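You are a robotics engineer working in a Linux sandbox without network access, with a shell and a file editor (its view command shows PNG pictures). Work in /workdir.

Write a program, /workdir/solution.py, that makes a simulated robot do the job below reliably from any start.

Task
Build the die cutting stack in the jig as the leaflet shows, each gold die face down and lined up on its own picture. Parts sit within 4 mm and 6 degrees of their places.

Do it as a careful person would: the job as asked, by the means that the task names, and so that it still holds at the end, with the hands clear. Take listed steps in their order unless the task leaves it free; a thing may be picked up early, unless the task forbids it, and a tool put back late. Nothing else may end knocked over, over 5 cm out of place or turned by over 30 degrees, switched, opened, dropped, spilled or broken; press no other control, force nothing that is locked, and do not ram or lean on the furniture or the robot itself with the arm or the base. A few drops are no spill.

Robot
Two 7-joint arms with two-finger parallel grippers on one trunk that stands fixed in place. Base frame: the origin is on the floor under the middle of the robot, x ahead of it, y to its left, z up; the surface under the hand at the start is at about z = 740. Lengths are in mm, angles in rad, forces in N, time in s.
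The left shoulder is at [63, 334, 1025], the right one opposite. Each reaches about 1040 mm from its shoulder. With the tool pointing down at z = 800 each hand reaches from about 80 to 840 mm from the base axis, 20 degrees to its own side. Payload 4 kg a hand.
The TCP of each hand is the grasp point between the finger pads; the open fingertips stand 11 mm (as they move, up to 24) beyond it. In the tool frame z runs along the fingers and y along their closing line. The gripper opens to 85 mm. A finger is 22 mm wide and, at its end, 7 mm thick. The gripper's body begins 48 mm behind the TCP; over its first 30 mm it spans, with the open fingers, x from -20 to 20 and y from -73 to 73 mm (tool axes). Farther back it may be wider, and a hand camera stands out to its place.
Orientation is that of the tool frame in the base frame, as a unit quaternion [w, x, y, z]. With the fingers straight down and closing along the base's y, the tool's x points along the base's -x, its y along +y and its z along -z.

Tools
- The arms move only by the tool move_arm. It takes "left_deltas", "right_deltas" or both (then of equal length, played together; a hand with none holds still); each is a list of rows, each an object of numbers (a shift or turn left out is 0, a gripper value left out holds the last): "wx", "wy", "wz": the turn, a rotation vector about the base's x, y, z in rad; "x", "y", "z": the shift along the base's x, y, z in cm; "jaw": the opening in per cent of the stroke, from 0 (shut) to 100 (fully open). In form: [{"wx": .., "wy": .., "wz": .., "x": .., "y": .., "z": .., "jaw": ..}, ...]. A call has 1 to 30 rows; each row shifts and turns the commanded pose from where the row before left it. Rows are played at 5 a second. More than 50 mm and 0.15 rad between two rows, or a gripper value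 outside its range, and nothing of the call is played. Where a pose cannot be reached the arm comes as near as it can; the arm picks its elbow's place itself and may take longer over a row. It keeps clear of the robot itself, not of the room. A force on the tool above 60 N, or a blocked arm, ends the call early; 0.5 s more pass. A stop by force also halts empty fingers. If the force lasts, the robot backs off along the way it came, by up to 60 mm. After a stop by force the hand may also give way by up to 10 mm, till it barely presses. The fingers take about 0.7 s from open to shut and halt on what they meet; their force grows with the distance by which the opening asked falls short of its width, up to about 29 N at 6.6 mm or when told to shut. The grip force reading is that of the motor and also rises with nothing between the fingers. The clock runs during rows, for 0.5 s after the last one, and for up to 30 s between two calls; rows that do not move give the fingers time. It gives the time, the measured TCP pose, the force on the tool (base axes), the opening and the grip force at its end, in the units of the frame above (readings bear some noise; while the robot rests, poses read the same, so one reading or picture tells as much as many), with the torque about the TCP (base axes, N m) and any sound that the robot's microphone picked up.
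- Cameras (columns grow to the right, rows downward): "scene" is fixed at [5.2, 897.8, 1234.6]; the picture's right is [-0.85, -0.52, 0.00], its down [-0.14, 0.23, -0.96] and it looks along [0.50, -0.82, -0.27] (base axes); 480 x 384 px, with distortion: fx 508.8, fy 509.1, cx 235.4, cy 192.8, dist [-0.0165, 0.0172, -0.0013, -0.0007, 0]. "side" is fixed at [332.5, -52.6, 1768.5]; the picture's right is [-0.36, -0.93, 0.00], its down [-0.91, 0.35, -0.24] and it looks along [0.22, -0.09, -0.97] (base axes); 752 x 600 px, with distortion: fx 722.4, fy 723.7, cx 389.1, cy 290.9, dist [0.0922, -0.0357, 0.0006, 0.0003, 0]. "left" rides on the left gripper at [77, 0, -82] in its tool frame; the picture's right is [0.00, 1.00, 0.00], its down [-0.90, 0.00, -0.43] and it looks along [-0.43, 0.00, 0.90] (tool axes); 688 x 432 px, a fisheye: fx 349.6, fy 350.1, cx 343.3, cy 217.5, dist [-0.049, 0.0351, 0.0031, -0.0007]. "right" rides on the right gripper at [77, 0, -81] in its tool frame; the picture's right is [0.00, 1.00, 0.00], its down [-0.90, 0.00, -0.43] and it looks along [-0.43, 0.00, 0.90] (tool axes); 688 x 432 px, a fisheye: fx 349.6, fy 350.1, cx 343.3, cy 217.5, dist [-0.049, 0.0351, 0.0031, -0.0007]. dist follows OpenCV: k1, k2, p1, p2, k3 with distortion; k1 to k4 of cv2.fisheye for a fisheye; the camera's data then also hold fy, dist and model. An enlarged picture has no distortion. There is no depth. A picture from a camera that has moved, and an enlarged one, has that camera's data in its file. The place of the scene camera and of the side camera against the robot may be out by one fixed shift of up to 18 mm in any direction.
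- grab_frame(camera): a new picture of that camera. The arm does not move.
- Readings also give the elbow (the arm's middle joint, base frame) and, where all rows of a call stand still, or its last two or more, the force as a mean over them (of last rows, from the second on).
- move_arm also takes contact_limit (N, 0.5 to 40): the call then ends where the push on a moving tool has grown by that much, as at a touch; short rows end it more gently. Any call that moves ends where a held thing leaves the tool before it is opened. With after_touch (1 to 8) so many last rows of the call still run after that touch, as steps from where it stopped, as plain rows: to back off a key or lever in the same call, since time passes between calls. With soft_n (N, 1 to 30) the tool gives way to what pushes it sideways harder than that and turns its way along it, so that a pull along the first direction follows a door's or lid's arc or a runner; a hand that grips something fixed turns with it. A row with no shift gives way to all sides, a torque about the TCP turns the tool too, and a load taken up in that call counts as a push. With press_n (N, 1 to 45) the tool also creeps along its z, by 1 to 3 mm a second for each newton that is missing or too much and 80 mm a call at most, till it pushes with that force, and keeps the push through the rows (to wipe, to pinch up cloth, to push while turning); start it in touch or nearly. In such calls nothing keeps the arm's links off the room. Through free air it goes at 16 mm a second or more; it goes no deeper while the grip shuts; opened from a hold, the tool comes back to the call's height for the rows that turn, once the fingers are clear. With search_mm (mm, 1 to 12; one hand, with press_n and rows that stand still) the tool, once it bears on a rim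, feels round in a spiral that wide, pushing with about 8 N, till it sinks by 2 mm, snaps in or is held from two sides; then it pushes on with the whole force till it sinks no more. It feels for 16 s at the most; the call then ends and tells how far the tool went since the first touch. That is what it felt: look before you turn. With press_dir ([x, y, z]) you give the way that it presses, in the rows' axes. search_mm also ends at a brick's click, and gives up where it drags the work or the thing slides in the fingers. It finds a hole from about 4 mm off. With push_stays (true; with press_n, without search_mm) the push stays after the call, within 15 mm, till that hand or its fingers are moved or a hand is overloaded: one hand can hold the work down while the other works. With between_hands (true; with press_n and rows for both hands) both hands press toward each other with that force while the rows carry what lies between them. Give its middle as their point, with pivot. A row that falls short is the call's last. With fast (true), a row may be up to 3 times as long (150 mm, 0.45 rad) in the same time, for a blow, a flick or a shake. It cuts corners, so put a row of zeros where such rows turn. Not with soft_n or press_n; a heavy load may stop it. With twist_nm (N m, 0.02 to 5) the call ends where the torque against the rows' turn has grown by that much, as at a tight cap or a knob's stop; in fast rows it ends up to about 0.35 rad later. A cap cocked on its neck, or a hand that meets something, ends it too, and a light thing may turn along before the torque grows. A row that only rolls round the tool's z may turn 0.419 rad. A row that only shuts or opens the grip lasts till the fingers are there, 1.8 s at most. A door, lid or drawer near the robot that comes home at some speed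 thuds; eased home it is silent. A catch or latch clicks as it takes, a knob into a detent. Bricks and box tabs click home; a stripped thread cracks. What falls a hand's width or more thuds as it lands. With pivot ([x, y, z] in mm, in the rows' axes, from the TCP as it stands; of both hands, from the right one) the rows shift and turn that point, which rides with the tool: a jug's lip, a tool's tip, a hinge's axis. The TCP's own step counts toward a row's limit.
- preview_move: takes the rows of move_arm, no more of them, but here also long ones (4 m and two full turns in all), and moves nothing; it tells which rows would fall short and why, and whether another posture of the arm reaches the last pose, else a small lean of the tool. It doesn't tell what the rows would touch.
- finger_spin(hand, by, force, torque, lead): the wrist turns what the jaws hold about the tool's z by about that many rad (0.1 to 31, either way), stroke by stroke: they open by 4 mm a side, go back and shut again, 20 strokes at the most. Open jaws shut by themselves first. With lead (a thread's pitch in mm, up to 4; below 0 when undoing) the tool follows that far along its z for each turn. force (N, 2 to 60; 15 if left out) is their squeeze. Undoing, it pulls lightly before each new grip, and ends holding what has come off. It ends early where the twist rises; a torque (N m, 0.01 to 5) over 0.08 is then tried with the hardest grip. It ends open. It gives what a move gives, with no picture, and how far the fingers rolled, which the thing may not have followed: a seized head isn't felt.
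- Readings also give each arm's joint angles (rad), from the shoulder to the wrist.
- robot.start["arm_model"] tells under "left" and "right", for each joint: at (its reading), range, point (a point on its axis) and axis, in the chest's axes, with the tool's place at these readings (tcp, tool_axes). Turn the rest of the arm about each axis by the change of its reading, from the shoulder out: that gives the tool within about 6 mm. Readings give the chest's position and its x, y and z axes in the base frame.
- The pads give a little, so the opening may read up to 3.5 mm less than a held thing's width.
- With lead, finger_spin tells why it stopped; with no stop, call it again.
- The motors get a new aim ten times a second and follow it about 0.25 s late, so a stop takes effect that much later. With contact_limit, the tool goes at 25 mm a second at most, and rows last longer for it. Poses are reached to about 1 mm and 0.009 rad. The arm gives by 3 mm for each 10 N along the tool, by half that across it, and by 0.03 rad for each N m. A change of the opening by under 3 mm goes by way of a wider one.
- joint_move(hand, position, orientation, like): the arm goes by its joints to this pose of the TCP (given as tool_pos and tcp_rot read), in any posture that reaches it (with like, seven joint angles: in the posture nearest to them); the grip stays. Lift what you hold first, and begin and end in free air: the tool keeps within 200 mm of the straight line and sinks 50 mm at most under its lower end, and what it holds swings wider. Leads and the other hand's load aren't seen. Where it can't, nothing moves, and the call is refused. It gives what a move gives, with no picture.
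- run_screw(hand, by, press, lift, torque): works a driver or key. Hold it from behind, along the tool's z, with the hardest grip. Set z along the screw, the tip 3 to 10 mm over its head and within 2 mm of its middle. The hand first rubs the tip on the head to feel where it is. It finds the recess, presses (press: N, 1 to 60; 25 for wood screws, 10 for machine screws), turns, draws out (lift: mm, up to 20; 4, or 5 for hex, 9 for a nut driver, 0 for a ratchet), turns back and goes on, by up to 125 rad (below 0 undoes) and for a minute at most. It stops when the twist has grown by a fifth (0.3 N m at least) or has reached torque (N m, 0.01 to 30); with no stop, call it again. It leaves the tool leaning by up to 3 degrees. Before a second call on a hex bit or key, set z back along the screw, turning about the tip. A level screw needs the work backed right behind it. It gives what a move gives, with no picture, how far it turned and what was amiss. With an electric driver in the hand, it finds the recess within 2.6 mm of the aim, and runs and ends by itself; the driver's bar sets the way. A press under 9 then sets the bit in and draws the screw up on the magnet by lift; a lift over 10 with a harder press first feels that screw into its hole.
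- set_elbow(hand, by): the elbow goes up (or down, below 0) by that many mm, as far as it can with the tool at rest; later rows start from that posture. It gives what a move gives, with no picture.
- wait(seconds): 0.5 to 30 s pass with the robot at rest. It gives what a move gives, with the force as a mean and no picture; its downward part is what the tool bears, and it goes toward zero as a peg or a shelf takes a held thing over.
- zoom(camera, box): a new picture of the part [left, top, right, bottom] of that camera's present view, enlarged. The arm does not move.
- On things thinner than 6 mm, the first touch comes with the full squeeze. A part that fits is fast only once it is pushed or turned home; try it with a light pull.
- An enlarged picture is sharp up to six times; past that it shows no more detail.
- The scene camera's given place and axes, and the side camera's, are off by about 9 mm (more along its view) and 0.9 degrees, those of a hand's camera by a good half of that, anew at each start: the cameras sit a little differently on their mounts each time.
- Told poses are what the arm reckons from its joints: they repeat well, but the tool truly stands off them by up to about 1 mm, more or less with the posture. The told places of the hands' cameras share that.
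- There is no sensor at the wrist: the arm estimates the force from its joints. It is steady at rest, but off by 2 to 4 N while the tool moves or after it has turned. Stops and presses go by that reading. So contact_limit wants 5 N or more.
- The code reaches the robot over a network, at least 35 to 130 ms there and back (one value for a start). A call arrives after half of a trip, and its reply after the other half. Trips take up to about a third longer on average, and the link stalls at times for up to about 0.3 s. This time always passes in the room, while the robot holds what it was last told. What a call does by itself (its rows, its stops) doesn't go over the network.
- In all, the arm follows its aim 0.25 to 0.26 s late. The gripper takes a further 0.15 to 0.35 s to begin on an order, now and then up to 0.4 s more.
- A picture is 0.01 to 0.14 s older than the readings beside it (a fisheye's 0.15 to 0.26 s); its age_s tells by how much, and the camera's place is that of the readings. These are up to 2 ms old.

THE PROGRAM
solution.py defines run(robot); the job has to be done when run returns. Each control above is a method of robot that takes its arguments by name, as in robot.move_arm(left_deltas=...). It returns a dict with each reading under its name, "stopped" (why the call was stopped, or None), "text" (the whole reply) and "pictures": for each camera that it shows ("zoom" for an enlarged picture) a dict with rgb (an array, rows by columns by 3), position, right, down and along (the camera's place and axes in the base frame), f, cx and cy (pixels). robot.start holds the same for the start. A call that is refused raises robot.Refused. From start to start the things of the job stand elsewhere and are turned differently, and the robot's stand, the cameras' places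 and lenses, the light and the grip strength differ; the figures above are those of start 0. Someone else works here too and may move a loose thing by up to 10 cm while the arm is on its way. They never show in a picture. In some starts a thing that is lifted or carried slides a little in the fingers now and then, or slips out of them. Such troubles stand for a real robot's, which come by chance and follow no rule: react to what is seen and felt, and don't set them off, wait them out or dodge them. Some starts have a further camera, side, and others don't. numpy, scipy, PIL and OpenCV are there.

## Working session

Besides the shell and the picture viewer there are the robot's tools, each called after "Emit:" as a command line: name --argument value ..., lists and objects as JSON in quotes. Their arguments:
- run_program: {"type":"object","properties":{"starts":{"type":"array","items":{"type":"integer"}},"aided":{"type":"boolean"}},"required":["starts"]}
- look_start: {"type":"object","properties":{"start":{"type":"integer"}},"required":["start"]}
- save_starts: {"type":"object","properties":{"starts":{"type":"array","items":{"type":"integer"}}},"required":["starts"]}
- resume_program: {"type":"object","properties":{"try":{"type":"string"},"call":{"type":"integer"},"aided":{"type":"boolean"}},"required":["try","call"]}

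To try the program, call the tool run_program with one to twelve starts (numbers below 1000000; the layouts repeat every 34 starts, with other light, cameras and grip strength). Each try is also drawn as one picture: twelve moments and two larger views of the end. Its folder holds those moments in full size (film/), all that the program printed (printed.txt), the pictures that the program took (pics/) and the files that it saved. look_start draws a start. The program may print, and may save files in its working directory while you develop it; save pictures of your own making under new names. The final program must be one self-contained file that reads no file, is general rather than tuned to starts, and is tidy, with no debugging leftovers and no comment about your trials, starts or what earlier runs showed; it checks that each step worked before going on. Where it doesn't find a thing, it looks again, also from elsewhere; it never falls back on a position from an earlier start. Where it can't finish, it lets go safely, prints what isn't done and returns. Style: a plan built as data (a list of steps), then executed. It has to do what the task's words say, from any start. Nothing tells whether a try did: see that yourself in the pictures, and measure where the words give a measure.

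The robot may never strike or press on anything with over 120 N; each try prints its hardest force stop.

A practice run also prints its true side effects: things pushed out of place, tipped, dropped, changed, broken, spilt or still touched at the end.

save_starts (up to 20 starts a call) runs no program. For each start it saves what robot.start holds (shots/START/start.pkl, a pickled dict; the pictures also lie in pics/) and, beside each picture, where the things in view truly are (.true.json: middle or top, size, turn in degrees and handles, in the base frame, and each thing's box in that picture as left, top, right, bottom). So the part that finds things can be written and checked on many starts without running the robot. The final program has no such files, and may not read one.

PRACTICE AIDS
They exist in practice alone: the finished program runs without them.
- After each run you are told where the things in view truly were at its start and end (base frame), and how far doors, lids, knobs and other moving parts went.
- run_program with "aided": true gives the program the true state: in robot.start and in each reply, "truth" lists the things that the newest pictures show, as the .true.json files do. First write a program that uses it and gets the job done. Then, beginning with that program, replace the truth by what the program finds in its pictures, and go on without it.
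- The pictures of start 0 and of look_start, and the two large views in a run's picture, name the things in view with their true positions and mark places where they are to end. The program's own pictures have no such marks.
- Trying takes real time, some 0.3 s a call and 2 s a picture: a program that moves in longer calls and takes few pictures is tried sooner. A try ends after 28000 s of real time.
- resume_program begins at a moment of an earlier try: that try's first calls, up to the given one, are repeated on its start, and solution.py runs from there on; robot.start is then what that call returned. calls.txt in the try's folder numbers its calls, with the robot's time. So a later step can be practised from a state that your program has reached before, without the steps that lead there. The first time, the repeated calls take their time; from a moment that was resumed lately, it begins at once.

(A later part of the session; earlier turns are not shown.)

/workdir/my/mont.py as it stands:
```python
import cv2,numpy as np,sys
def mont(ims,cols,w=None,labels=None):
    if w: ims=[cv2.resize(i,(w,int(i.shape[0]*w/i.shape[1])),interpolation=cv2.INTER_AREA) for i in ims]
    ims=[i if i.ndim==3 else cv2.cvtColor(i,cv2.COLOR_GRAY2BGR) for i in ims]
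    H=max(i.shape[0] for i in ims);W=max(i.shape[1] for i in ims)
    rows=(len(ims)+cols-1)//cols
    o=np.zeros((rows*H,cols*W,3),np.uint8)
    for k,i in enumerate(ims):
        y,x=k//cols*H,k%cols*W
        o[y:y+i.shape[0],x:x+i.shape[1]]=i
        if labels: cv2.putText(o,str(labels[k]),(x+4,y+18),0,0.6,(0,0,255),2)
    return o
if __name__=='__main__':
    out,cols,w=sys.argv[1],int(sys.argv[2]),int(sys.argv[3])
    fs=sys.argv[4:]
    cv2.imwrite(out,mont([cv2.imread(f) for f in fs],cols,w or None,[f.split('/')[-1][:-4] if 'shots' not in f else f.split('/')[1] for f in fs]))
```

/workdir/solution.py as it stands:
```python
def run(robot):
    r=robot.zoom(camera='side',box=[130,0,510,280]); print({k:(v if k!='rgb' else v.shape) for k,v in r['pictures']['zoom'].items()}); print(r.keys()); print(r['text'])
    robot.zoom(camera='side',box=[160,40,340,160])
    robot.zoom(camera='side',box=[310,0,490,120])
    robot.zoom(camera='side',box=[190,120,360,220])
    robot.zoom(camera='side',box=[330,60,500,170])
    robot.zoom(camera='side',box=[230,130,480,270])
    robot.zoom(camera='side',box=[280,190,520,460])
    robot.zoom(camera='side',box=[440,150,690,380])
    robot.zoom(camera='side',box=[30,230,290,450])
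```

View /workdir/my/a.png

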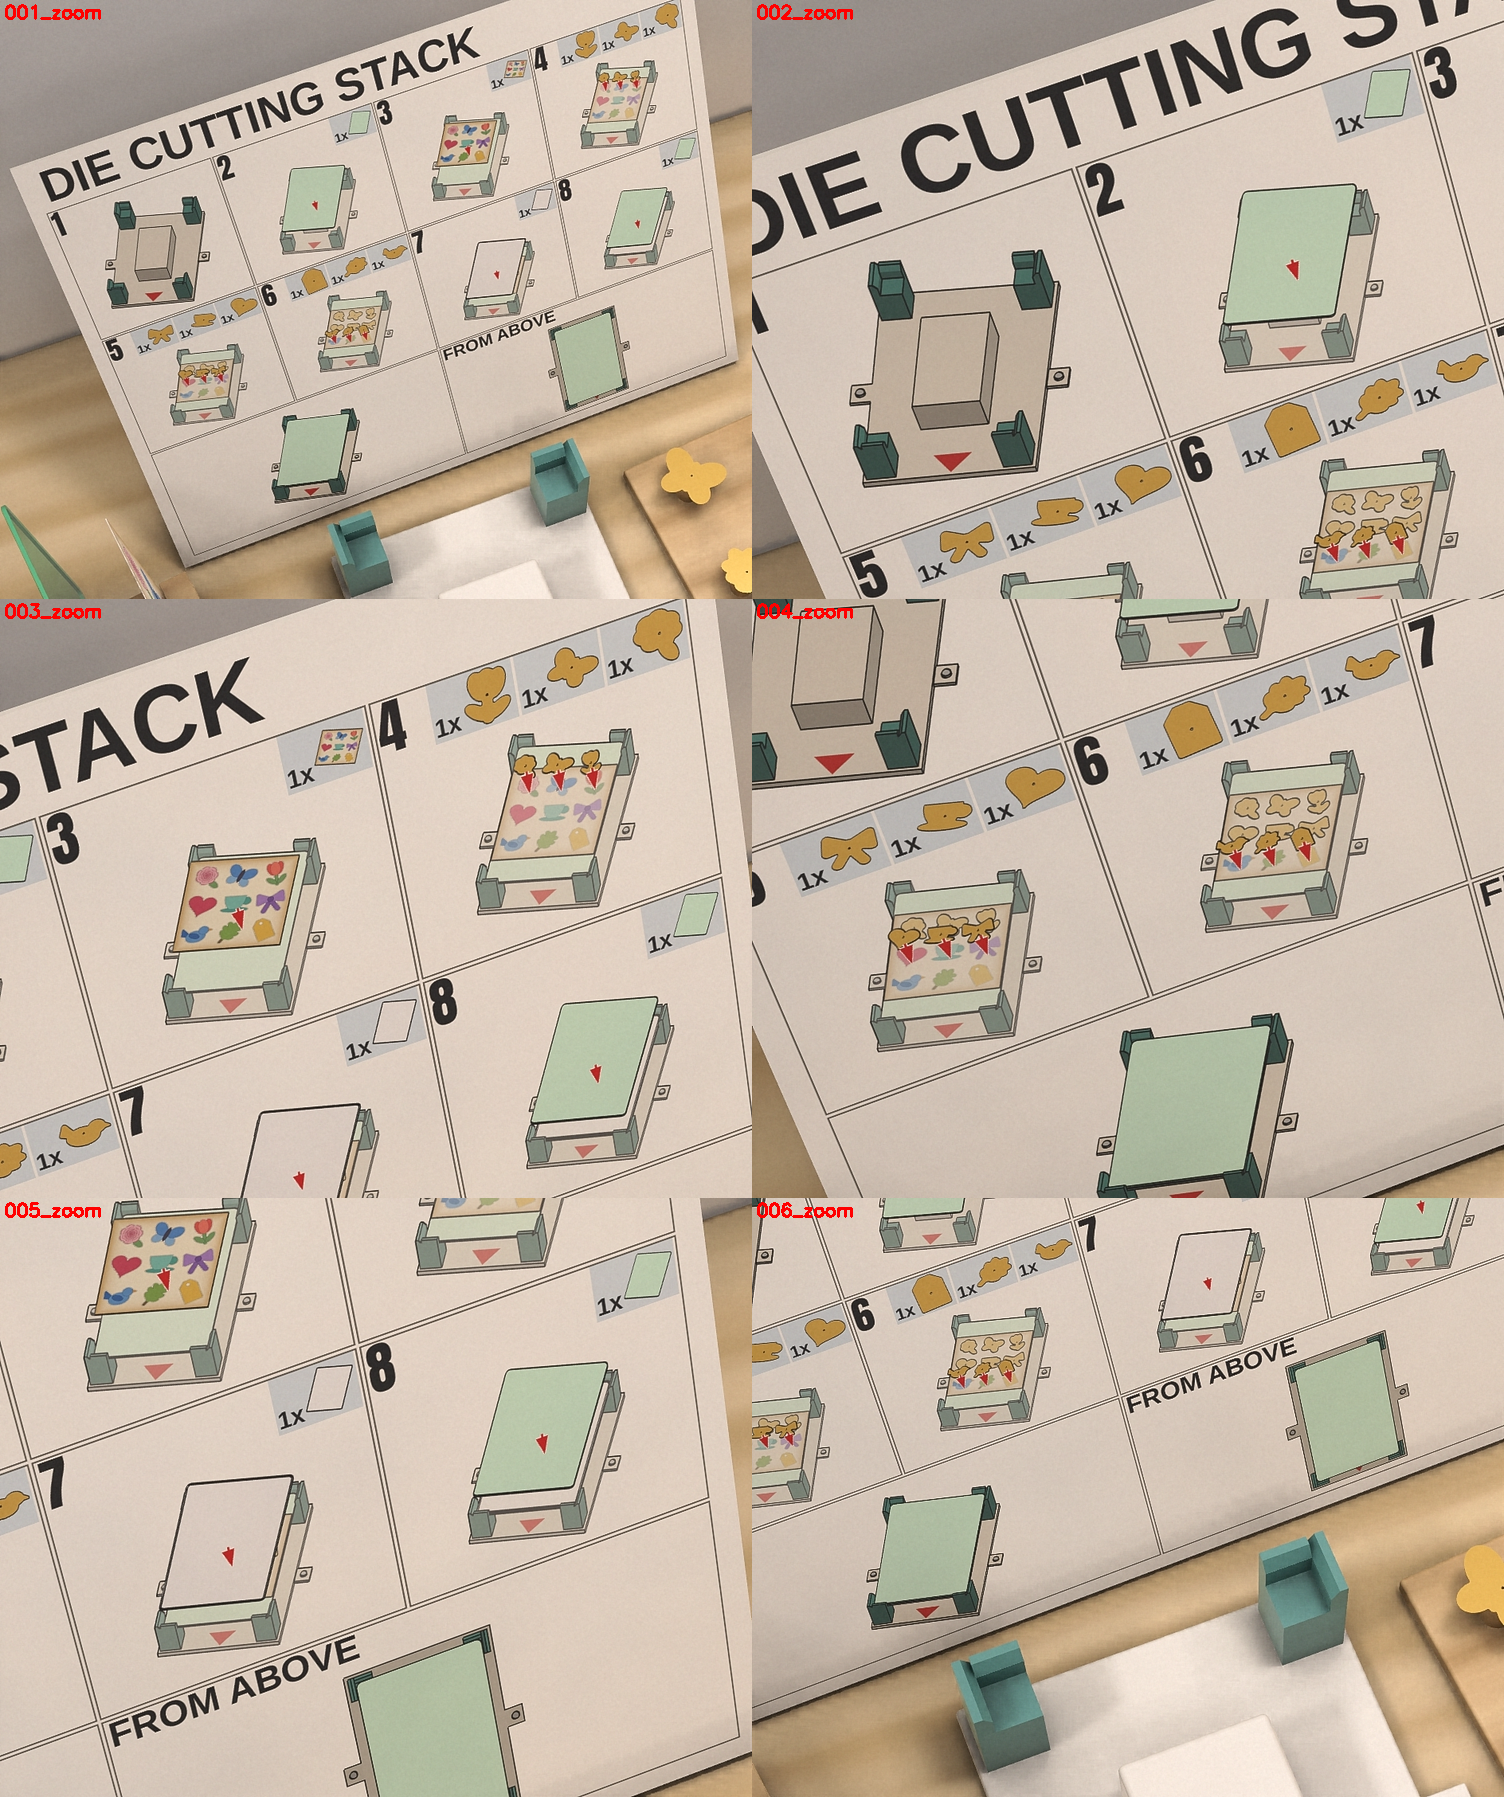

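View /workdir/my/b.png

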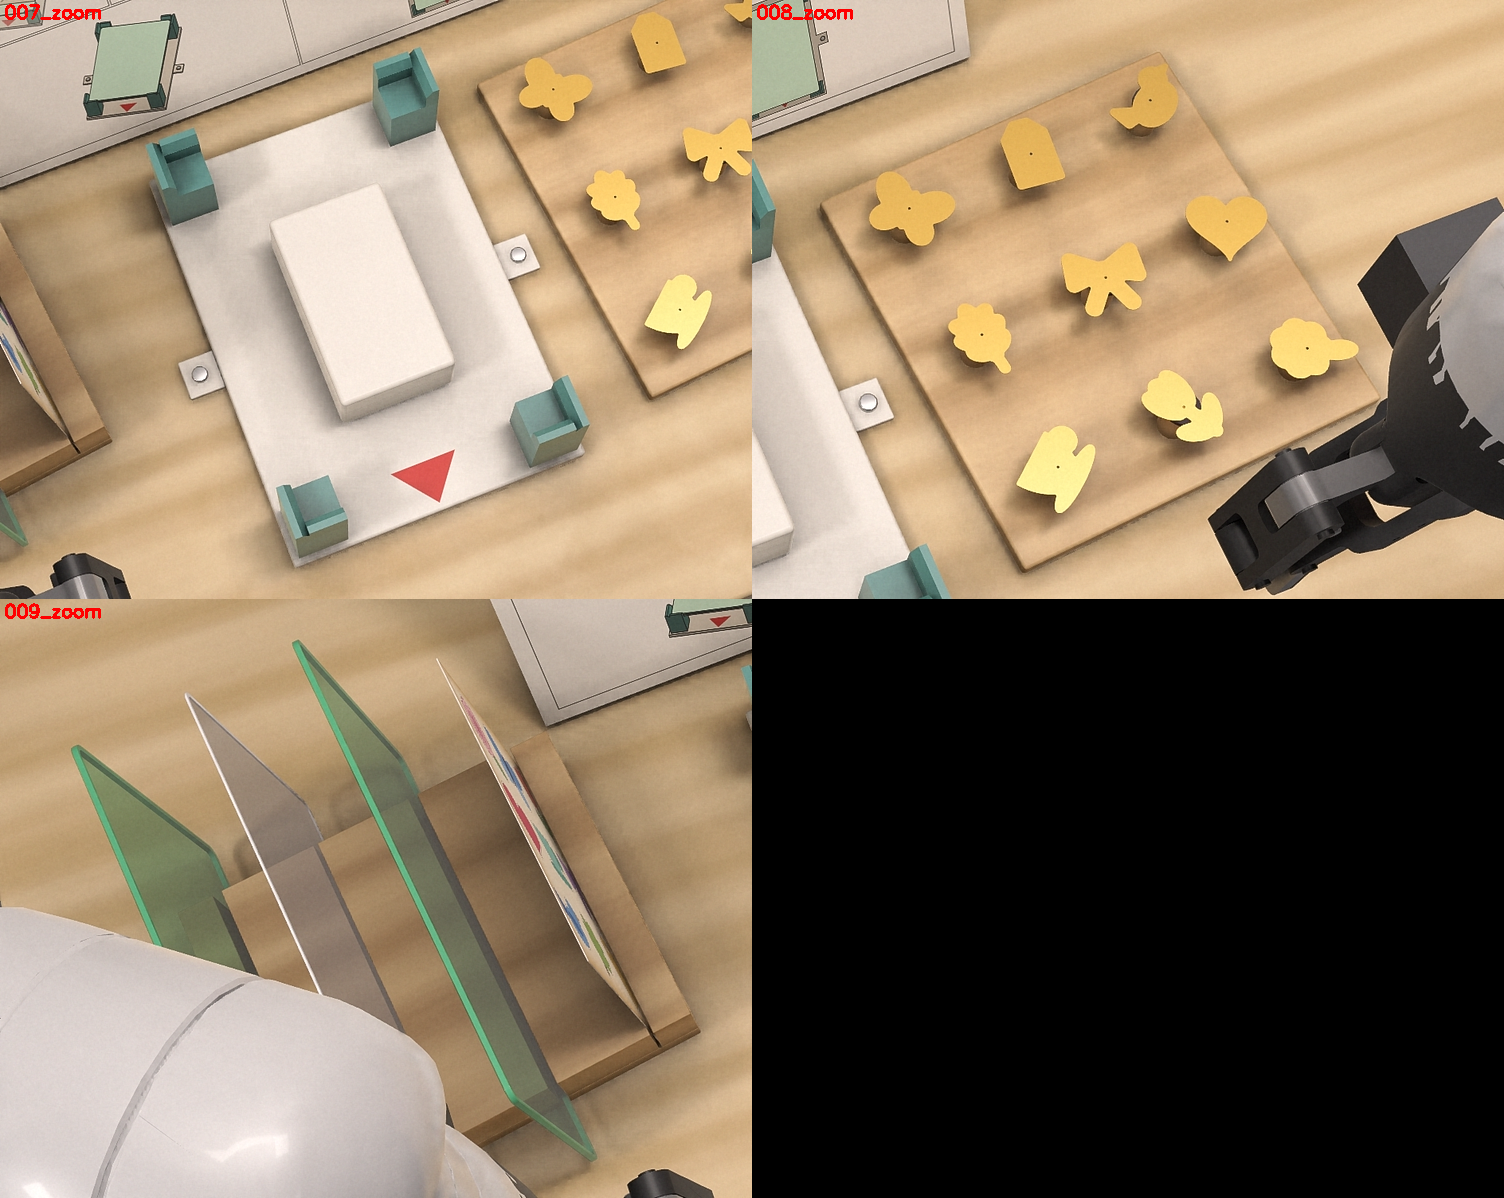

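```bash
cd /workdir
cat > my/base.py <<'E'
import numpy as np, cv2, pickle
from scipy.spatial.transform import Rotation as Rot
np.set_printoptions(precision=2, suppress=True, linewidth=160)
DOWN=np.diag([-1.,1.,-1.])
def rx(a): return Rot.from_rotvec([a,0,0]).as_matrix()
def ry(a): return Rot.from_rotvec([0,a,0]).as_matrix()
def rz(a): return Rot.from_rotvec([0,0,a]).as_matrix()
D=np.pi/180
def q2R(q): return Rot.from_quat([q[1],q[2],q[3],q[0]]).as_matrix()
def R2q(R):
    q=Rot.from_matrix(R).as_quat(); return [float(q[3]),float(q[0]),float(q[1]),float(q[2])]
class Arm:
    def __init__(s,robot,h):
        s.robot=robot; s.h=h; s.upd(robot.start); s.cp=s.p.copy(); s.cR=s.R.copy()
    def upd(s,r):
        s.r=r; s.p=np.array(r[s.h+'_tool_pos']); s.R=q2R(r[s.h+'_tcp_rot']); s.gap=r[s.h+'_finger_gap']; s.q=np.array(r[s.h+'_joint angles']); s.F=np.array(r[s.h+'_contact_force'])
    def rows(s,poses,step=40,turn=0.12):
        rows=[]; p0,R0=s.cp,s.cR
        for ps in poses:
            p,R=np.array(ps[0],float),ps[1]
            w=Rot.from_matrix(R@R0.T).as_rotvec(); d=p-p0
            n=max(1,int(np.ceil(max(np.linalg.norm(d)/step,np.linalg.norm(w)/turn))))
            for i in range(n):
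                row=dict(zip(['x','y','z','wx','wy','wz'],map(float,np.r_[d/10,w]/n)))
                if len(ps)>2 and ps[2] is not None: row['jaw']=float(ps[2]/0.85)
                rows.append(row)
            p0,R0=p,R
        return rows,p0,R0
    def path(s,poses,step=40,turn=0.12,v=True,**kw):
        rows,p,R=s.rows(poses,step,turn)
        for i in range(0,len(rows),30):
            r=s.robot.move_arm(**{s.h+'_deltas':rows[i:i+30]},**kw); s.upd(r)
            if r['stopped']: break
        s.cp,s.cR=p,R
        if v: print(s.h,'t',r['time_s'],'p',s.p,'err',s.p-p,Rot.from_matrix(s.R@R.T).as_rotvec()/D,'gap',s.gap,'F',s.F,'q',s.q,r['stopped'] or '')
        if r['stopped']: s.cp,s.cR=s.p.copy(),s.R.copy()
        return r
    def go(s,p=None,R=None,jaw=None,**kw):
        return s.path([(s.cp if p is None else p,s.cR if R is None else R,jaw)],**kw)
def tr(r,name):
    return [t for t in r['truth'] if name in t['name']]
E
cat > my/cam.py <<'E'
import numpy as np, cv2, json
class Cam:
    def __init__(s,d):
        if isinstance(d,str):
            f=d[:-4] if d.endswith('.png') else d
            d=json.load(open(f+'.json')); d['rgb']=cv2.imread(f+'.png')[...,::-1].copy()
        s.d=d; s.rgb=d.get('rgb'); s.p=np.array(d['position'],float)
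        R=np.array([d['right'],d['down'],d['along']],float).T; u,_,vt=np.linalg.svd(R); s.R=u@vt
        s.K=np.array([[d['f'],0,d['cx']],[0,d.get('fy',d['f']),d['cy']],[0,0,1.]]); s.model=d.get('model'); s.dist=np.array(d.get('dist',[0,0,0,0,0]),float)
    def proj(s,P):
        P=np.asarray(P,float); sh=P.shape[:-1]; c=((P-s.p)@s.R).reshape(-1,1,3)
        if s.model=='fisheye': u=cv2.fisheye.projectPoints(c,np.zeros(3),np.zeros(3),s.K,s.dist)[0]
        elif s.model: u=cv2.projectPoints(c,np.zeros(3),np.zeros(3),s.K,s.dist)[0]
        else: u=(c[...,:2]/c[...,2:])*[s.K[0,0],s.K[1,1]]+s.K[:2,2]
        return u.reshape(*sh,2)
    def ray(s,u):
        u=np.asarray(u,float); sh=u.shape[:-1]; u=u.reshape(-1,1,2)
        n=cv2.fisheye.undistortPoints(u,s.K,s.dist) if s.model=='fisheye' else cv2.undistortPoints(u,s.K,s.dist)
        d=np.c_[n.reshape(-1,2),np.ones(len(u))]@s.R.T
        return (d/np.linalg.norm(d,axis=1)[:,None]).reshape(*sh,3)
    def onz(s,u,z):
        d=s.ray(u); return s.p+d*((z-s.p[2])/d[...,2:])
E
cat > my/t.py <<'E'
import sys; sys.path.insert(0,'my')
from cam import *; from base import *
for s in range(34):
    st=pickle.load(open(f'shots/{s}/start.pkl','rb'))
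    c=Cam(st['pictures']['side'])
    hsv=cv2.cvtColor(c.rgb,cv2.COLOR_RGB2HSV)
    m=((hsv[...,0]<8)|(hsv[...,0]>172))&(hsv[...,1]>110)
    n,l,stt,ce=cv2.connectedComponentsWithStats(m.astype(np.uint8)); k=1+np.argmax(stt[1:,4])
    o=[]
    for h in ['left','right']:
        R=q2R(st[h+'_tcp_rot']); cc=Cam(st['pictures'][h]); o+=[R.T@(cc.p-st[h+'_tool_pos']),cc.K[0,0]]
    print(s,c.onz(ce[k],746)[:2].round(),*o[:3],np.array(st['left_joint angles']).round(1),np.array(st['right_joint angles']).round(1))
E
python3 my/t.py
cat my/base.py > solution.py; cat >> solution.py <<'E'
def run(robot):
    L=Arm(robot,'left'); Rr=Arm(robot,'right')
    r=L.go([450,300,1100],DOWN); print(r['text']); print(r.keys(), r['pictures'].keys())
    Rr.go([640,-150,960],DOWN)
    r=robot.grab_frame(camera='right'); print(r['text'],r.keys())
    r=robot.zoom(camera='right',box=[144,20,544,271]); print(r['text'])
    Rr.go([640,-150,960],rz(-90*D)@DOWN)
    robot.grab_frame(camera='right');robot.zoom(camera='right',box=[144,0,544,251])
    print(robot.preview_move(right_deltas=[{'wz':3.0}]))
E
```

```text
0 [ 512. -104.] [ 77.5   0.2 -81.1] 349.6 [ 77.38  -0.96 -80.41] [ 0.6  0.3 -0.1  1.5  0.   1.3  2.4] [ 2.  -0.6  1.3  1.6  0.6  1.7  2.5]
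1 [629. -91.] [ 76.6   0.7 -81.2] 349.6 [ 77.5   0.3 -80.6] [-0.1  0.5 -0.6  1.4  0.2  1.3  2.6] [ 0.7  0.5  1.1  1.5 -0.4  1.4 -2.7]
2 [ 523. -159.] [ 75.44   0.16 -79.15] 349.6 [ 76.7    0.75 -80.6 ] [ 0.4  0.4 -0.3  1.3  0.1  1.5  2.5] [ 2.1 -0.6  1.4  1.6  0.6  1.7  2.5]
3 [ 575. -108.] [ 76.96  -0.45 -80.95] 349.6 [ 76.04   0.2  -80.65] [ 0.1  0.6 -0.6  1.3  0.3  1.4  2.5] [-0.7  0.6 -1.3  1.6  0.6  1.4  2.5]
4 [ 618. -217.] [ 77.54  -0.04 -80.86] 349.6 [ 76.84  -0.86 -79.95] [-0.1  0.4  0.6  1.3 -0.2  1.5 -2.4] [-0.9  0.6 -1.6  1.5  0.6  1.6  2.5]
5 [ 577. -144.] [ 76.2    0.65 -81.2 ] 349.6 [ 77.6   0.9 -80.5] [ 0.5  0.4 -0.4  1.5  0.2  1.3  2.2] [-0.8  0.6 -1.5  1.6  0.6  1.6  2.4]
6 [530. -51.] [ 76.9   0.5 -81. ] 349.6 [ 77.9   0.2 -80.5] [-0.1  0.5 -0.6  1.4  0.3  1.4  2.6] [-0.3  0.3 -0.9  1.6  0.2  1.4  2.6]
7 [ 579. -171.] [ 77.5  -0.3 -80.9] 349.6 [ 76.24  -0.9  -80.25] [-0.1  0.4  0.7  1.3 -0.3  1.5 -2.4] [ 0.7  0.4  1.3  1.4 -0.4  1.6 -2.6]
8 [612.  -4.] [ 77.3   0.5 -81.3] 349.6 [ 77.6   -0.06 -80.9 ] [-0.2  0.5 -0.8  1.3  0.4  1.4  2.5] [-0.6  0.6 -1.2  1.6  0.6  1.4  2.4]
9 [541.   6.] [ 76.5  -0.5 -80.6] 349.6 [ 76.2    0.15 -80.5 ] [-0.3  0.5 -0.9  1.5  0.4  1.4  2.6] [-0.7  0.4 -1.5  1.5  0.4  1.6  2.3]
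10 [617. 202.] [ 77.2    0.24 -81.1 ] 349.6 [ 77.3  -0.9 -80.4] [-0.1  0.3 -0.6  1.4  0.1  1.5  2.6] [-0.6  0.4 -1.3  1.6  0.3  1.5  2.4]
11 [542. -11.] [ 76.1   0.  -81.2] 349.6 [ 76.7    1.25 -80.4 ] [-0.   0.5 -0.6  1.3  0.3  1.4  2.6] [-0.5  0.6 -1.1  1.5  0.5  1.4  2.5]
12 [ 581. -156.] [ 76.6   0.6 -81.1] 349.6 [ 77.5   0.6 -80.5] [ 0.5  0.7 -0.1  0.8  0.1  1.7  2.5] [ 0.   0.6  0.7  1.3 -0.4  1.4 -2.5]
13 [ 561. -168.] [ 77.6    0.06 -81.3 ] 349.6 [ 77.34  -0.7  -80.65] [ 0.4  0.4 -0.3  1.3  0.1  1.4  2.5] [ 0.5  0.3  1.   1.5 -0.3  1.4 -2.6]
14 [ 477. -139.] [ 76.4    0.35 -80.5 ] 349.6 [ 77.14   1.2  -80.35] [ 0.8  0.4 -0.1  1.4  0.   1.4  2.3] [ 0.4  0.3  1.   1.5 -0.2  1.4 -2.6]
15 [586. -66.] [ 76.96  -0.75 -80.95] 349.6 [ 75.94  -0.45 -80.65] [ 0.1  0.4 -0.5  1.5  0.2  1.4  2.5] [-0.8  0.7 -1.5  1.6  0.7  1.5  2.4]
16 [591. -70.] [ 76.44   0.06 -81.05] 349.6 [ 76.2   0.7 -80.5] [-0.4  0.4  0.3  1.3 -0.1  1.5 -2.4] [-0.7  0.5 -1.4  1.4  0.5  1.6  2.6]
17 [662.  96.] [ 77.3    0.45 -81.1 ] 349.6 [ 77.86  -0.61 -80.25] [ 0.3  0.4 -0.4  1.3  0.1  1.5  2.5] [-0.9  0.6 -1.5  1.5  0.6  1.6  2.5]
18 [468. 111.] [ 77.46   0.09 -81.25] 349.6 [ 77.2   -0.55 -80.8 ] [ 0.4  0.5 -0.3  1.4  0.2  1.3  2.4] [ 0.8  0.5  1.4  1.8 -0.5  1.4 -2.4]
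19 [ 583. -125.] [ 77.5  -0.2 -80.8] 349.6 [ 76.31  -0.96 -80.7 ] [ 0.2  0.4 -0.5  1.3  0.2  1.5  2.5] [-0.9  0.7 -1.6  1.6  0.7  1.5  2.4]
20 [709. 203.] [ 76.9    0.42 -81.  ] 349.6 [ 77.91   0.83 -80.3 ] [-0.2  0.4 -0.6  1.5  0.3  1.3  2.6] [-0.7  0.6 -1.4  1.5  0.6  1.5  2.5]
21 [ 520. -154.] [ 77.3  -0.1 -81.1] 349.6 [ 77.3   -0.75 -80.7 ] [-0.1  0.4  0.7  1.3 -0.3  1.5 -2.4] [-0.8  0.5 -1.4  1.4  0.5  1.6  2.6]
22 [631. 120.] [ 77.44  -0.31 -81.05] 349.6 [ 76.54  -1.1  -80.65] [ 0.6  0.4 -0.1  1.1  0.   1.6  2.5] [ 0.7  0.5  1.1  1.5 -0.5  1.4 -2.6]
23 [ 629. -225.] [ 77.5   -0.41 -81.  ] 349.6 [ 76.2  -0.9 -80.3] [ 0.7  0.3  0.   1.6 -0.   1.3  2.4] [ 0.5  0.3  1.1  1.5 -0.3  1.6 -2.6]
24 [621. -95.] [ 77.04   0.5  -81.05] 349.6 [ 78.24  -0.4  -80.16] [ 0.4  0.4 -0.3  1.2  0.1  1.5  2.4] [ 0.5  0.4  0.9  1.6 -0.3  1.3 -2.7]
25 [481. -30.] [ 77.2  -0.6 -81. ] 349.6 [ 76.06  -0.4  -80.35] [ 0.1  0.3 -0.5  1.4  0.1  1.5  2.6] [ 0.   0.5 -0.6  1.3  0.3  1.4  2.5]
26 [ 521. -170.] [ 77.46   0.   -80.85] 349.6 [ 76.74  -1.21 -80.25] [ 0.4  0.4 -0.3  1.2  0.1  1.5  2.5] [ 0.4  0.3  0.9  1.6 -0.2  1.4 -2.6]
27 [ 579. -167.] [ 77.42  -0.02 -80.99] 349.6 [ 77.2   -0.85 -80.5 ] [ 0.2  0.4 -0.5  1.4  0.2  1.3  2.4] [ 0.6  0.3  1.1  1.4 -0.3  1.6 -2.6]
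28 [523. 314.] [ 77.   -0.5 -80.8] 349.6 [ 75.9   -0.35 -80.4 ] [-0.4  0.6 -0.9  1.4  0.5  1.4  2.6] [-0.   0.3 -0.6  1.4  0.2  1.5  2.6]
29 [639. 208.] [ 76.7   0.6 -80.8] 349.6 [ 77.84   0.52 -80.36] [ 0.   0.6 -0.7  1.2  0.4  1.5  2.4] [-0.8  0.3 -1.3  1.5  0.3  1.5  2.6]
30 [ 637. -160.] [ 76.3   0.3 -81. ] 349.6 [ 77.     0.98 -80.6 ] [ 0.4  0.4 -0.3  1.2  0.1  1.5  2.4] [-0.8  0.6 -1.5  1.5  0.6  1.6  2.5]
31 [573. 154.] [ 77.4   -0.55 -81.  ] 349.6 [ 75.84  -0.15 -80.45] [ 0.1  0.4 -0.6  1.4  0.2  1.4  2.4] [-0.8  0.6 -1.4  1.5  0.5  1.6  2.5]
32 [672. 161.] [ 76.44   0.5  -80.95] 349.6 [ 77.8   0.7 -80.1] [ 0.1  0.6 -0.6  1.2  0.3  1.4  2.5] [ 2.1 -0.6  1.4  1.6  0.6  1.6  2.5]
33 [570.  12.] [ 77.     0.62 -81.3 ] 349.6 [ 78.14   0.2  -80.66] [-0.6  0.1  0.1  1.6 -0.   1.4 -2.4] [-0.5  0.5 -1.2  1.4  0.5  1.5  2.5]
```

Emit:
run_program --starts '[2]'

```text
start 2: the program ran to its end; ended at 8 s after 8 calls; force stops 0; side effects: none; picture: runs/004_start2/film.png
truly, at the start (base frame, mm): green cutting plate middle [685.0, 86.0, 827.0], turned -83.0 degrees; garden topper sheet middle [691.0, 36.0, 826.0], turned -83.0 degrees; wild rose die middle [568.0, -473.0, 776.0], turned -61.0 degrees; butterfly die middle [714.0, -317.0, 776.0], turned -136.0 degrees; tulip die middle [563.0, -402.0, 776.0], turned -61.0 degrees; heart die middle [643.0, -466.0, 776.0], turned -113.0 degrees; teacup die middle [558.0, -330.0, 776.0], turned -51.0 degrees; bow die middle [640.0, -395.0, 776.0], turned -101.0 degrees; bluebird die middle [725.0, -462.0, 776.0], turned -66.0 degrees; oak leaf die middle [634.0, -324.0, 776.0], turned -81.0 degrees; gift tag die middle [721.0, -390.0, 776.0], turned -96.0 degrees; milky shim middle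 [678.0, 135.0, 827.0], turned -83.0 degrees; green cutting plate middle [672.0, 185.0, 827.0], turned -83.0 degrees; plate rack middle [682.0, 108.0, 759.0], turned -83.0 degrees; die board middle [642.0, -395.0, 758.0], turned -86.0 degrees
truly, at the end (base frame, mm): green cutting plate middle [685.0, 86.0, 827.0], turned -83.0 degrees; garden topper sheet middle [691.0, 36.0, 826.0], turned -83.0 degrees; wild rose die middle [568.0, -473.0, 776.0], turned -61.0 degrees; butterfly die middle [714.0, -317.0, 776.0], turned -136.0 degrees; tulip die middle [563.0, -402.0, 776.0], turned -61.0 degrees; heart die middle [643.0, -466.0, 776.0], turned -113.0 degrees; teacup die middle [558.0, -330.0, 776.0], turned -51.0 degrees; bow die middle [640.0, -395.0, 776.0], turned -101.0 degrees; bluebird die middle [725.0, -462.0, 776.0], turned -66.0 degrees; oak leaf die middle [634.0, -324.0, 776.0], turned -81.0 degrees; gift tag die middle [721.0, -390.0, 776.0], turned -96.0 degrees; milky shim middle [678.0, 135.0, 827.0], turned -83.0 degrees; green cutting plate middle [672.0, 185.0, 827.0], turned -83.0 degrees; die stack leaflet middle [890.0, -183.0, 873.0], turned -89.0 degrees; die board middle [642.0, -395.0, 758.0], turned -86.0 degrees; plate rack middle [682.0, 108.0, 759.0], turned -83.0 degrees
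left t 2.5 p [ 450.5  299.8 1100.1] err [ 0.5 -0.2  0.1] [0.11 0.   0.  ] gap 85.3 F [-1.9  0.  -0.3] q [-0.06  0.2  -0.17  1.47  0.04  1.48  3.03] 
time_s: 2.5
left_tool_pos: [450.5, 299.8, 1100.1]
left_tcp_rot: [0.0, 0.0, 1.0, 0.001]
left_contact_force: [-1.9, 0.0, -0.3]
left_ft_torque: [0.17, -0.31, -0.1]
left_finger_gap: 85.3
left_gripper_force: 0.0
left_joint angles: [-0.061, 0.195, -0.171, 1.47, 0.035, 1.48, 3.032]
left_elbow: [140.0, 340.0, 1437.8]
right_tool_pos: [430.1, -331.5, 1103.2]
right_tcp_rot: [0.0, 0.001, 1.0, 0.0]
right_contact_force: [0.3, -0.2, -0.3]
right_ft_torque: [-0.08, 0.07, 0.04]
right_finger_gap: 85.3
right_gripper_force: 0.1
right_joint angles: [2.096, -0.604, 1.401, 1.555, 0.597, 1.679, 2.484]
right_elbow: [185.9, -527.0, 1375.0]
left joints allow a turn about the tool's z of: [0.0, -6.283]
chest position: [-0.0, -0.1, 1024.7]
chest axes: [[1.0, 0.0, 0.0], [0.0, 1.0, 0.0], [0.0, 0.0, 1.0]]
dict_keys(['stopped', 'text', 'time_s', 'left_tool_pos', 'left_tcp_rot', 'left_contact_force', 'left_ft_torque', 'left_finger_gap', 'left_gripper_force', 'left_joint angles', 'left_elbow', 'right_tool_pos', 'right_tcp_rot', 'right_contact_force', 'right_ft_torque', 'right_finger_gap', 'right_gripper_force', 'right_joint angles', 'right_elbow', "left joints allow a turn about the tool's z of", 'chest position', 'chest axes', 'pictures']) dict_keys([])
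right t 4.7 p [ 640.4 -149.7  959.1] err [ 0.4  0.3 -0.9] [-0.11  0.23 -0.11] gap 85.3 F [1.  0.2 0.5] q [ 3.   -1.02  1.93  0.98  0.93  1.62  2.39] 
taken dict_keys(['stopped', 'text', 'taken', 'pictures'])
1.30 times; it has an f, cx and cy of its own
right t 8.1 p [ 639.7 -150.5  960.2] err [-0.3 -0.5  0.2] [ 0.   -0.16 -0.  ] gap 85.3 F [-4.2  0.4  0.5] q [ 3.05 -0.93  2.19  0.98  0.71  1.52  0.92] 
{'stopped': None, 'text': 'right hand would fall short: row 1 (row 1: joint 1, 6, 7 at its end (1 is at the shoulder); short by 1.0 mm and 0.611 rad; another posture of the arm reaches the last pose)', 'right hand would fall short': 'row 1 (row 1: joint 1, 6, 7 at its end (1 is at the shoulder); short by 1.0 mm and 0.611 rad; another posture of the arm reaches the last pose)', 'pictures': {}}
```

```bash
cd /workdir/runs/004_start2/pics; ls; cat 0*zoom.json; cat 00[1-9]_right.json; python3 /workdir/my/mont.py /workdir/my/a.png 2 0 00[1-9]*.png
```

```text
000_left.json
000_left.png
000_right.json
000_right.png
000_scene.json
000_scene.png
000_side.json
000_side.png
003_right.json
003_right.png
004_zoom.json
004_zoom.png
007_right.json
007_right.png
008_zoom.json
008_zoom.png
{"position": [563.3, -148.8, 1039.5], "right": [-0.0004, 1.0, -0.0029], "down": [0.9044, 0.0016, 0.4266], "along": [0.4266, -0.0025, -0.9044], "f": 453.7, "cx": 342.2, "cy": 473.6, "age_s": 0.222}{"position": [639.4, -72.6, 1040.5], "right": [1.0, 0.0015, -0.0006], "down": [0.0016, -0.9019, 0.432], "along": [0.0001, -0.432, -0.9019], "f": 438.7, "cx": 342.3, "cy": 506.8, "age_s": 0.2}{"position": [563.6, -148.9, 1039.6], "right": [-0.0001, 1.0, -0.0033], "down": [0.9048, 0.0015, 0.4259], "along": [0.4259, -0.003, -0.9048], "f": 349.6, "cx": 343.3, "cy": 217.5, "fy": 350.1, "dist": [-0.049, 0.0351, 0.0031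, -0.0007], "model": "fisheye", "age_s": 0.229}{"position": [639.5, -72.7, 1040.6], "right": [1.0, 0.0011, -0.0004], "down": [0.0012, -0.9018, 0.4321], "along": [0.0001, -0.4321, -0.9018], "f": 349.6, "cx": 343.3, "cy": 217.5, "fy": 350.1, "dist": [-0.049, 0.0351, 0.0031, -0.0007], "model": "fisheye", "age_s": 0.217}
```

View /workdir/my/a.png

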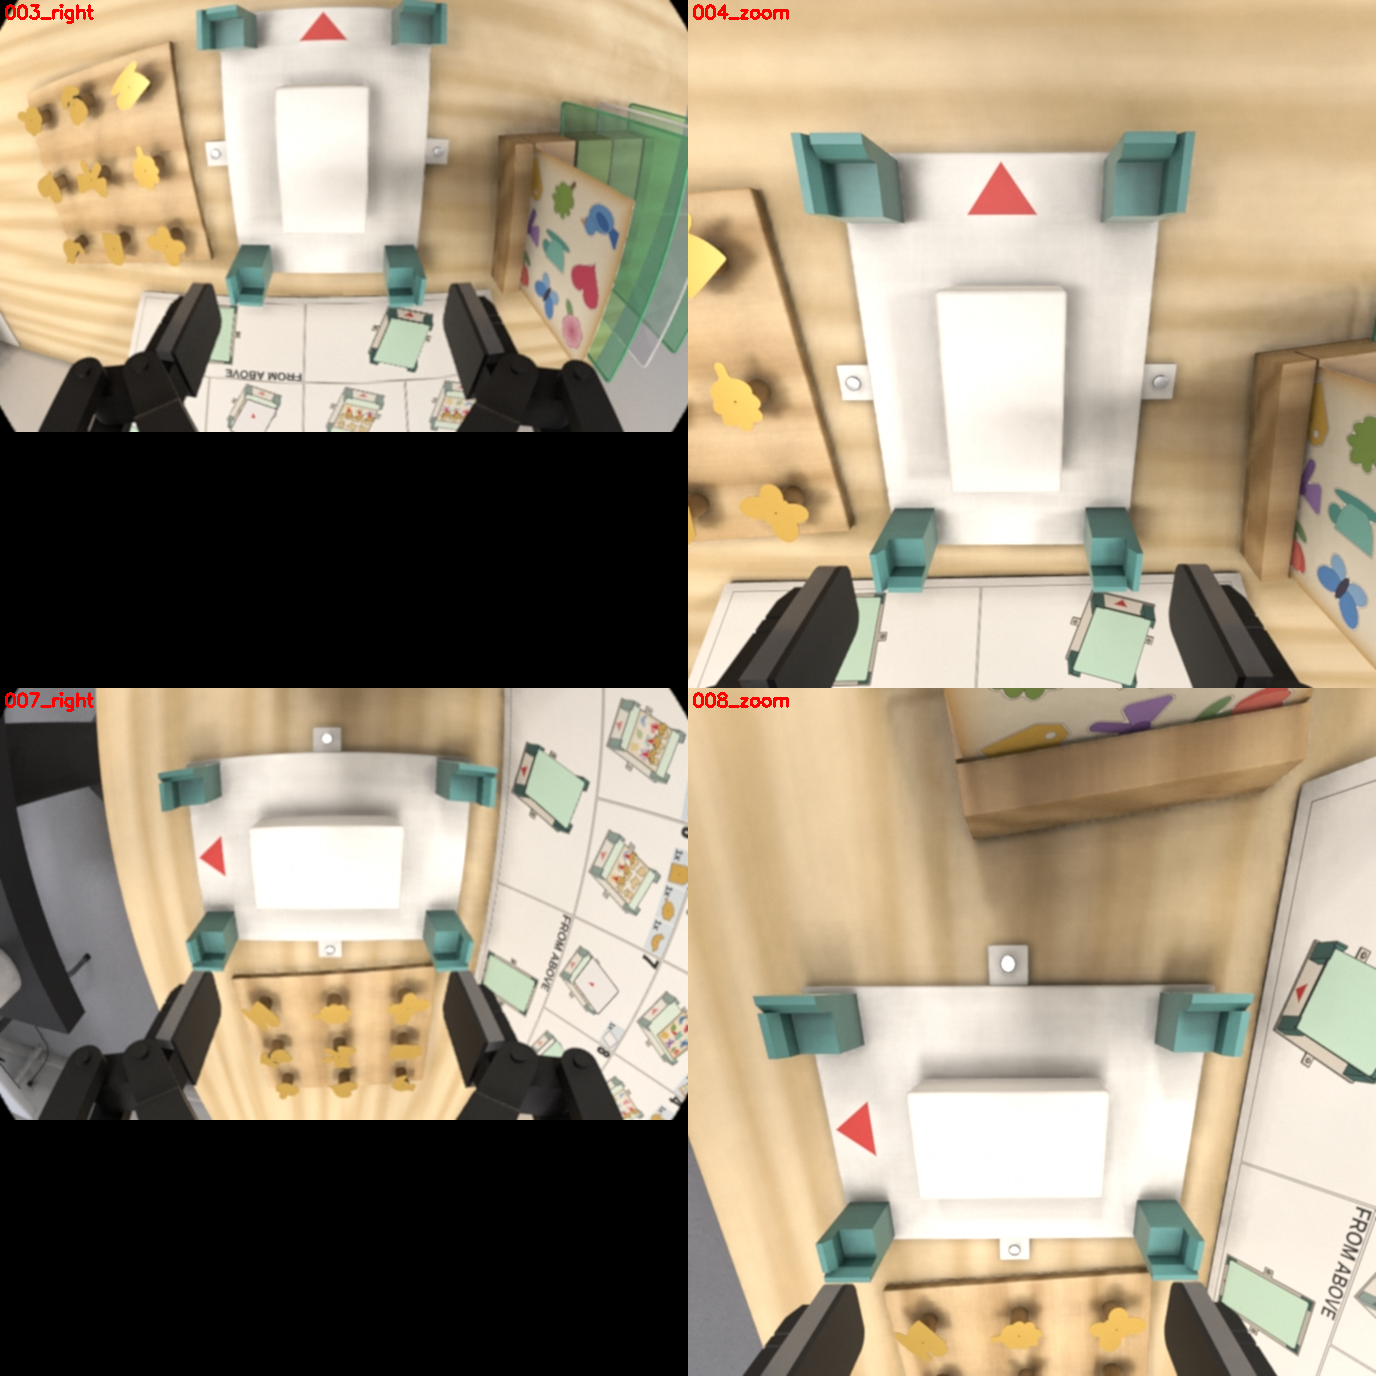

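```bash
cd /workdir; cat >> my/base.py <<'E'
CAMP=np.array([77,0,-81.]); a_=25.5*D
CAMR=np.array([[0,1,0],[-np.cos(a_),0,-np.sin(a_)],[-np.sin(a_),0,np.cos(a_)]]).T
def zoom_at(arm,P,rad):
    c=(np.array(P,float)-(arm.p+arm.R@CAMP))@(arm.R@CAMR); n=c[:2]/c[2]; h=rad/c[2]
    pts=np.array([n+[-h,-h*.3],n+[h,h*.3]]); r=np.linalg.norm(pts,axis=1)[:,None]; t=np.arctan(r)
    u=pts/r*t*(1-.049*t**2+.0351*t**4)*350+[343.3,217.5]
    u=np.clip(u,0,[688,432])
    return arm.robot.zoom(camera=arm.h,box=[int(v) for v in u.ravel()])
def jm(arm,p,R,like):
    r=arm.robot.joint_move(hand=arm.h,position=[float(v) for v in p],orientation=R2q(R),like=like); arm.upd(r); arm.cp,arm.cR=np.array(p,float),R
    print('jm',r['time_s'],arm.p,arm.q); return r
def view(arm,campos,yaw,tilt=0):
    R=rz(yaw*D)@ry(tilt*D)@DOWN
    return arm.path([(np.array(campos)-R@CAMP,R)]*3,v=False)
E
cat my/base.py > solution.py; cat >> solution.py <<'E'
def run(robot):
    L=Arm(robot,'left'); A=Arm(robot,'right'); log=[]
    jm(L,[400,400,1100],rz(90*D)@DOWN,[0,.3,0,1.5,0,1.3,1.57])
    jm(A,[500,-300,1050],rz(-90*D)@DOWN,[0,.3,0,1.5,0,1.3,1.57])
    def shot(tag,P,rad):
        r=zoom_at(A,P,rad); log.append((tag,A.p.copy(),A.R.copy(),r['pictures']['zoom']))
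    J=np.array([630,-160,770.])
    for cp,yaw,tilt in [([520,-160,1040],-10,0),([630,-160,1060],-90,20),([630,-30,1020],-90,0),([680,-100,1060],-160,10),([560,-300,1020],40,0),([400,-160,950],-5,-25)]:
        view(A,cp,yaw,tilt); print(A.p-A.cp,A.q)
        shot('jig',J,170)
        for dx in (-110,110):
            for dy in (-72,72): shot('post',J+[dx,dy,10],45)
    B=np.array([642,-395,777.])
    for cp,yaw,tilt in [([640,-395,1040],-90,22),([540,-395,1020],-20,0),([640,-280,1020],-120,0)]:
        view(A,cp,yaw,tilt); print(A.p-A.cp,A.q)
        shot('board',B,130)
        if tilt:
            for t in tr(robot.start,' die'): shot(t['name'],t['centre'],45)
    for cp,yaw,tilt in [([640,-200,1020],20,0),([640,-170,960],50,-25),([690,-170,930],90,-35)]:
        view(A,cp,yaw,tilt); print(A.p-A.cp,A.q)
        shot('sheet',[691,36,830],110)
        shot('rack',[680,100,830],200)
    pickle.dump(log,open('log.pkl','wb'))
E
```

```text
(no output)
```

Emit:
run_program --starts '[2]' --aided true

```text
start 2: the program ran to its end; ended at 49 s after 62 calls; force stops 0; side effects: none; picture: runs/005_start2/film.png
truly, at the start (base frame, mm): green cutting plate middle [685.0, 86.0, 827.0], turned -83.0 degrees; garden topper sheet middle [691.0, 36.0, 826.0], turned -83.0 degrees; wild rose die middle [568.0, -473.0, 776.0], turned -61.0 degrees; butterfly die middle [714.0, -317.0, 776.0], turned -136.0 degrees; tulip die middle [563.0, -402.0, 776.0], turned -61.0 degrees; heart die middle [643.0, -466.0, 776.0], turned -113.0 degrees; teacup die middle [558.0, -330.0, 776.0], turned -51.0 degrees; bow die middle [640.0, -395.0, 776.0], turned -101.0 degrees; bluebird die middle [725.0, -462.0, 776.0], turned -66.0 degrees; oak leaf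 die middle [634.0, -324.0, 776.0], turned -81.0 degrees; gift tag die middle [721.0, -390.0, 776.0], turned -96.0 degrees; milky shim middle [678.0, 135.0, 827.0], turned -83.0 degrees; green cutting plate middle [672.0, 185.0, 827.0], turned -83.0 degrees; plate rack middle [682.0, 108.0, 759.0], turned -83.0 degrees; die board middle [642.0, -395.0, 758.0], turned -86.0 degrees
truly, at the end (base frame, mm): green cutting plate middle [685.0, 86.0, 827.0], turned -83.0 degrees; garden topper sheet middle [691.0, 36.0, 826.0], turned -83.0 degrees; wild rose die middle [568.0, -473.0, 776.0], turned -61.0 degrees; butterfly die middle [714.0, -317.0, 776.0], turned -136.0 degrees; tulip die middle [563.0, -402.0, 776.0], turned -61.0 degrees; heart die middle [643.0, -466.0, 776.0], turned -113.0 degrees; teacup die middle [558.0, -330.0, 776.0], turned -51.0 degrees; bow die middle [640.0, -395.0, 776.0], turned -101.0 degrees; bluebird die middle [725.0, -462.0, 776.0], turned -66.0 degrees; oak leaf die middle [634.0, -324.0, 776.0], turned -81.0 degrees; gift tag die middle [721.0, -390.0, 776.0], turned -96.0 degrees; milky shim middle [678.0, 135.0, 827.0], turned -83.0 degrees; green cutting plate middle [672.0, 185.0, 827.0], turned -83.0 degrees; plate rack middle [682.0, 108.0, 759.0], turned -83.0 degrees; die stack leaflet middle [890.0, -183.0, 873.0], turned -89.0 degrees
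jm 2.8 [ 399.8  400.2 1099.9] [-0.08  0.08  0.14  1.61 -0.01  1.46  1.8 ]
jm 8.7 [ 500.1 -300.3 1050. ] [ 0.07  0.33  0.01  1.45 -0.    1.37  1.51]
[ 0.37  0.67 -0.5 ] [ 0.12  0.68 -0.32  1.2   0.21  1.29  2.54]
[-0.6   0.35  0.15] [-0.03  0.71 -0.13  1.18 -0.28  1.25  1.6 ]
[-0.7  1.1  0.1] [ 0.38  0.81  0.02  0.98 -0.02  1.35  1.21]
[-0.16  0.62 -0.16] [ 0.53  0.63  0.31  1.26 -0.21  1.11  0.14]
[ 0.51  0.41 -1.4 ] [ 0.59  0.83  0.95  1.23 -0.65  1.4  -2.14]
[ 0.38  0.07 -0.83] [ 1.38  0.65  1.31  2.08 -0.94  0.61 -2.77]
[-59.4  118.55 -12.85] [ 0.62  1.36  2.    1.59 -1.51  2.03 -3.06]
[-59.66 118.34 -12.7 ] [ 0.9   1.15  1.85  1.87 -1.34  1.57 -1.76]
[-55.7   90.68 -13.2 ] [ 0.9   1.57  2.3   1.67 -1.41  2.02 -3.06]
[-55.06  89.46 -12.6 ] [ 0.76  1.16  1.5   1.09 -1.46  1.75 -1.17]
[-54.66  89.92 -13.13] [ 0.86  1.15  1.37  1.37 -1.73  1.59 -0.41]
[-55.1   89.17 -13.01] [ 0.55  1.24  1.06  0.84 -1.67  1.84 -0.04]
```

```bash
cd /workdir; cat my/base.py > solution.py; cat >> solution.py <<'E'
def run(robot):
    L=Arm(robot,'left'); A=Arm(robot,'right'); log=[]
    jm(L,[400,400,1100],rz(90*D)@DOWN,[0,.3,0,1.5,0,1.3,1.57])
    jm(A,[500,-300,1050],rz(-90*D)@DOWN,[0,.3,0,1.5,0,1.3,1.57])
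    for i in range(3): A.go()
    for i in range(8): A.go(A.cp+[.25,.25,.25])
    for i in range(8): A.go(A.cp-[.25,.25,.25])
    def shot(tag,P,rad):
        r=zoom_at(A,P,rad); log.append((tag,A.p.copy(),A.R.copy(),r['pictures']['zoom']))
    B=np.array([642,-395,777.])
    for cp,yaw,tilt in [([640,-395,1040],-90,22),([540,-395,1020],-30,0),([640,-280,1020],-120,0)]:
        view(A,cp,yaw,tilt); print(A.p-A.cp,A.q)
        shot('board',B,130)
        if tilt:
            for t in tr(robot.start,' die'): shot(t['name'],t['centre'],45)
    for cp,yaw,tilt in [([620,-200,1000],-10,0),([660,-170,980],-90,45),([690,-170,930],-90,55)]:
        view(A,cp,yaw,tilt); print(A.p-A.cp,A.q)
        shot('sheet',[691,36,830],110)
        shot('rack',[680,100,830],200)
    pickle.dump(log,open('log.pkl','wb'))
E
sed -i 's/\[690,-170,930\],-90,55/[690,-170,960],-90,55/' solution.py
cd runs/005_start2/pics; python3 /workdir/my/mont.py /workdir/my/a.png 5 380 $(ls *zoom.png | head -30 | sed -n '1,15p;26,30p')
```

```text
(no output)
```

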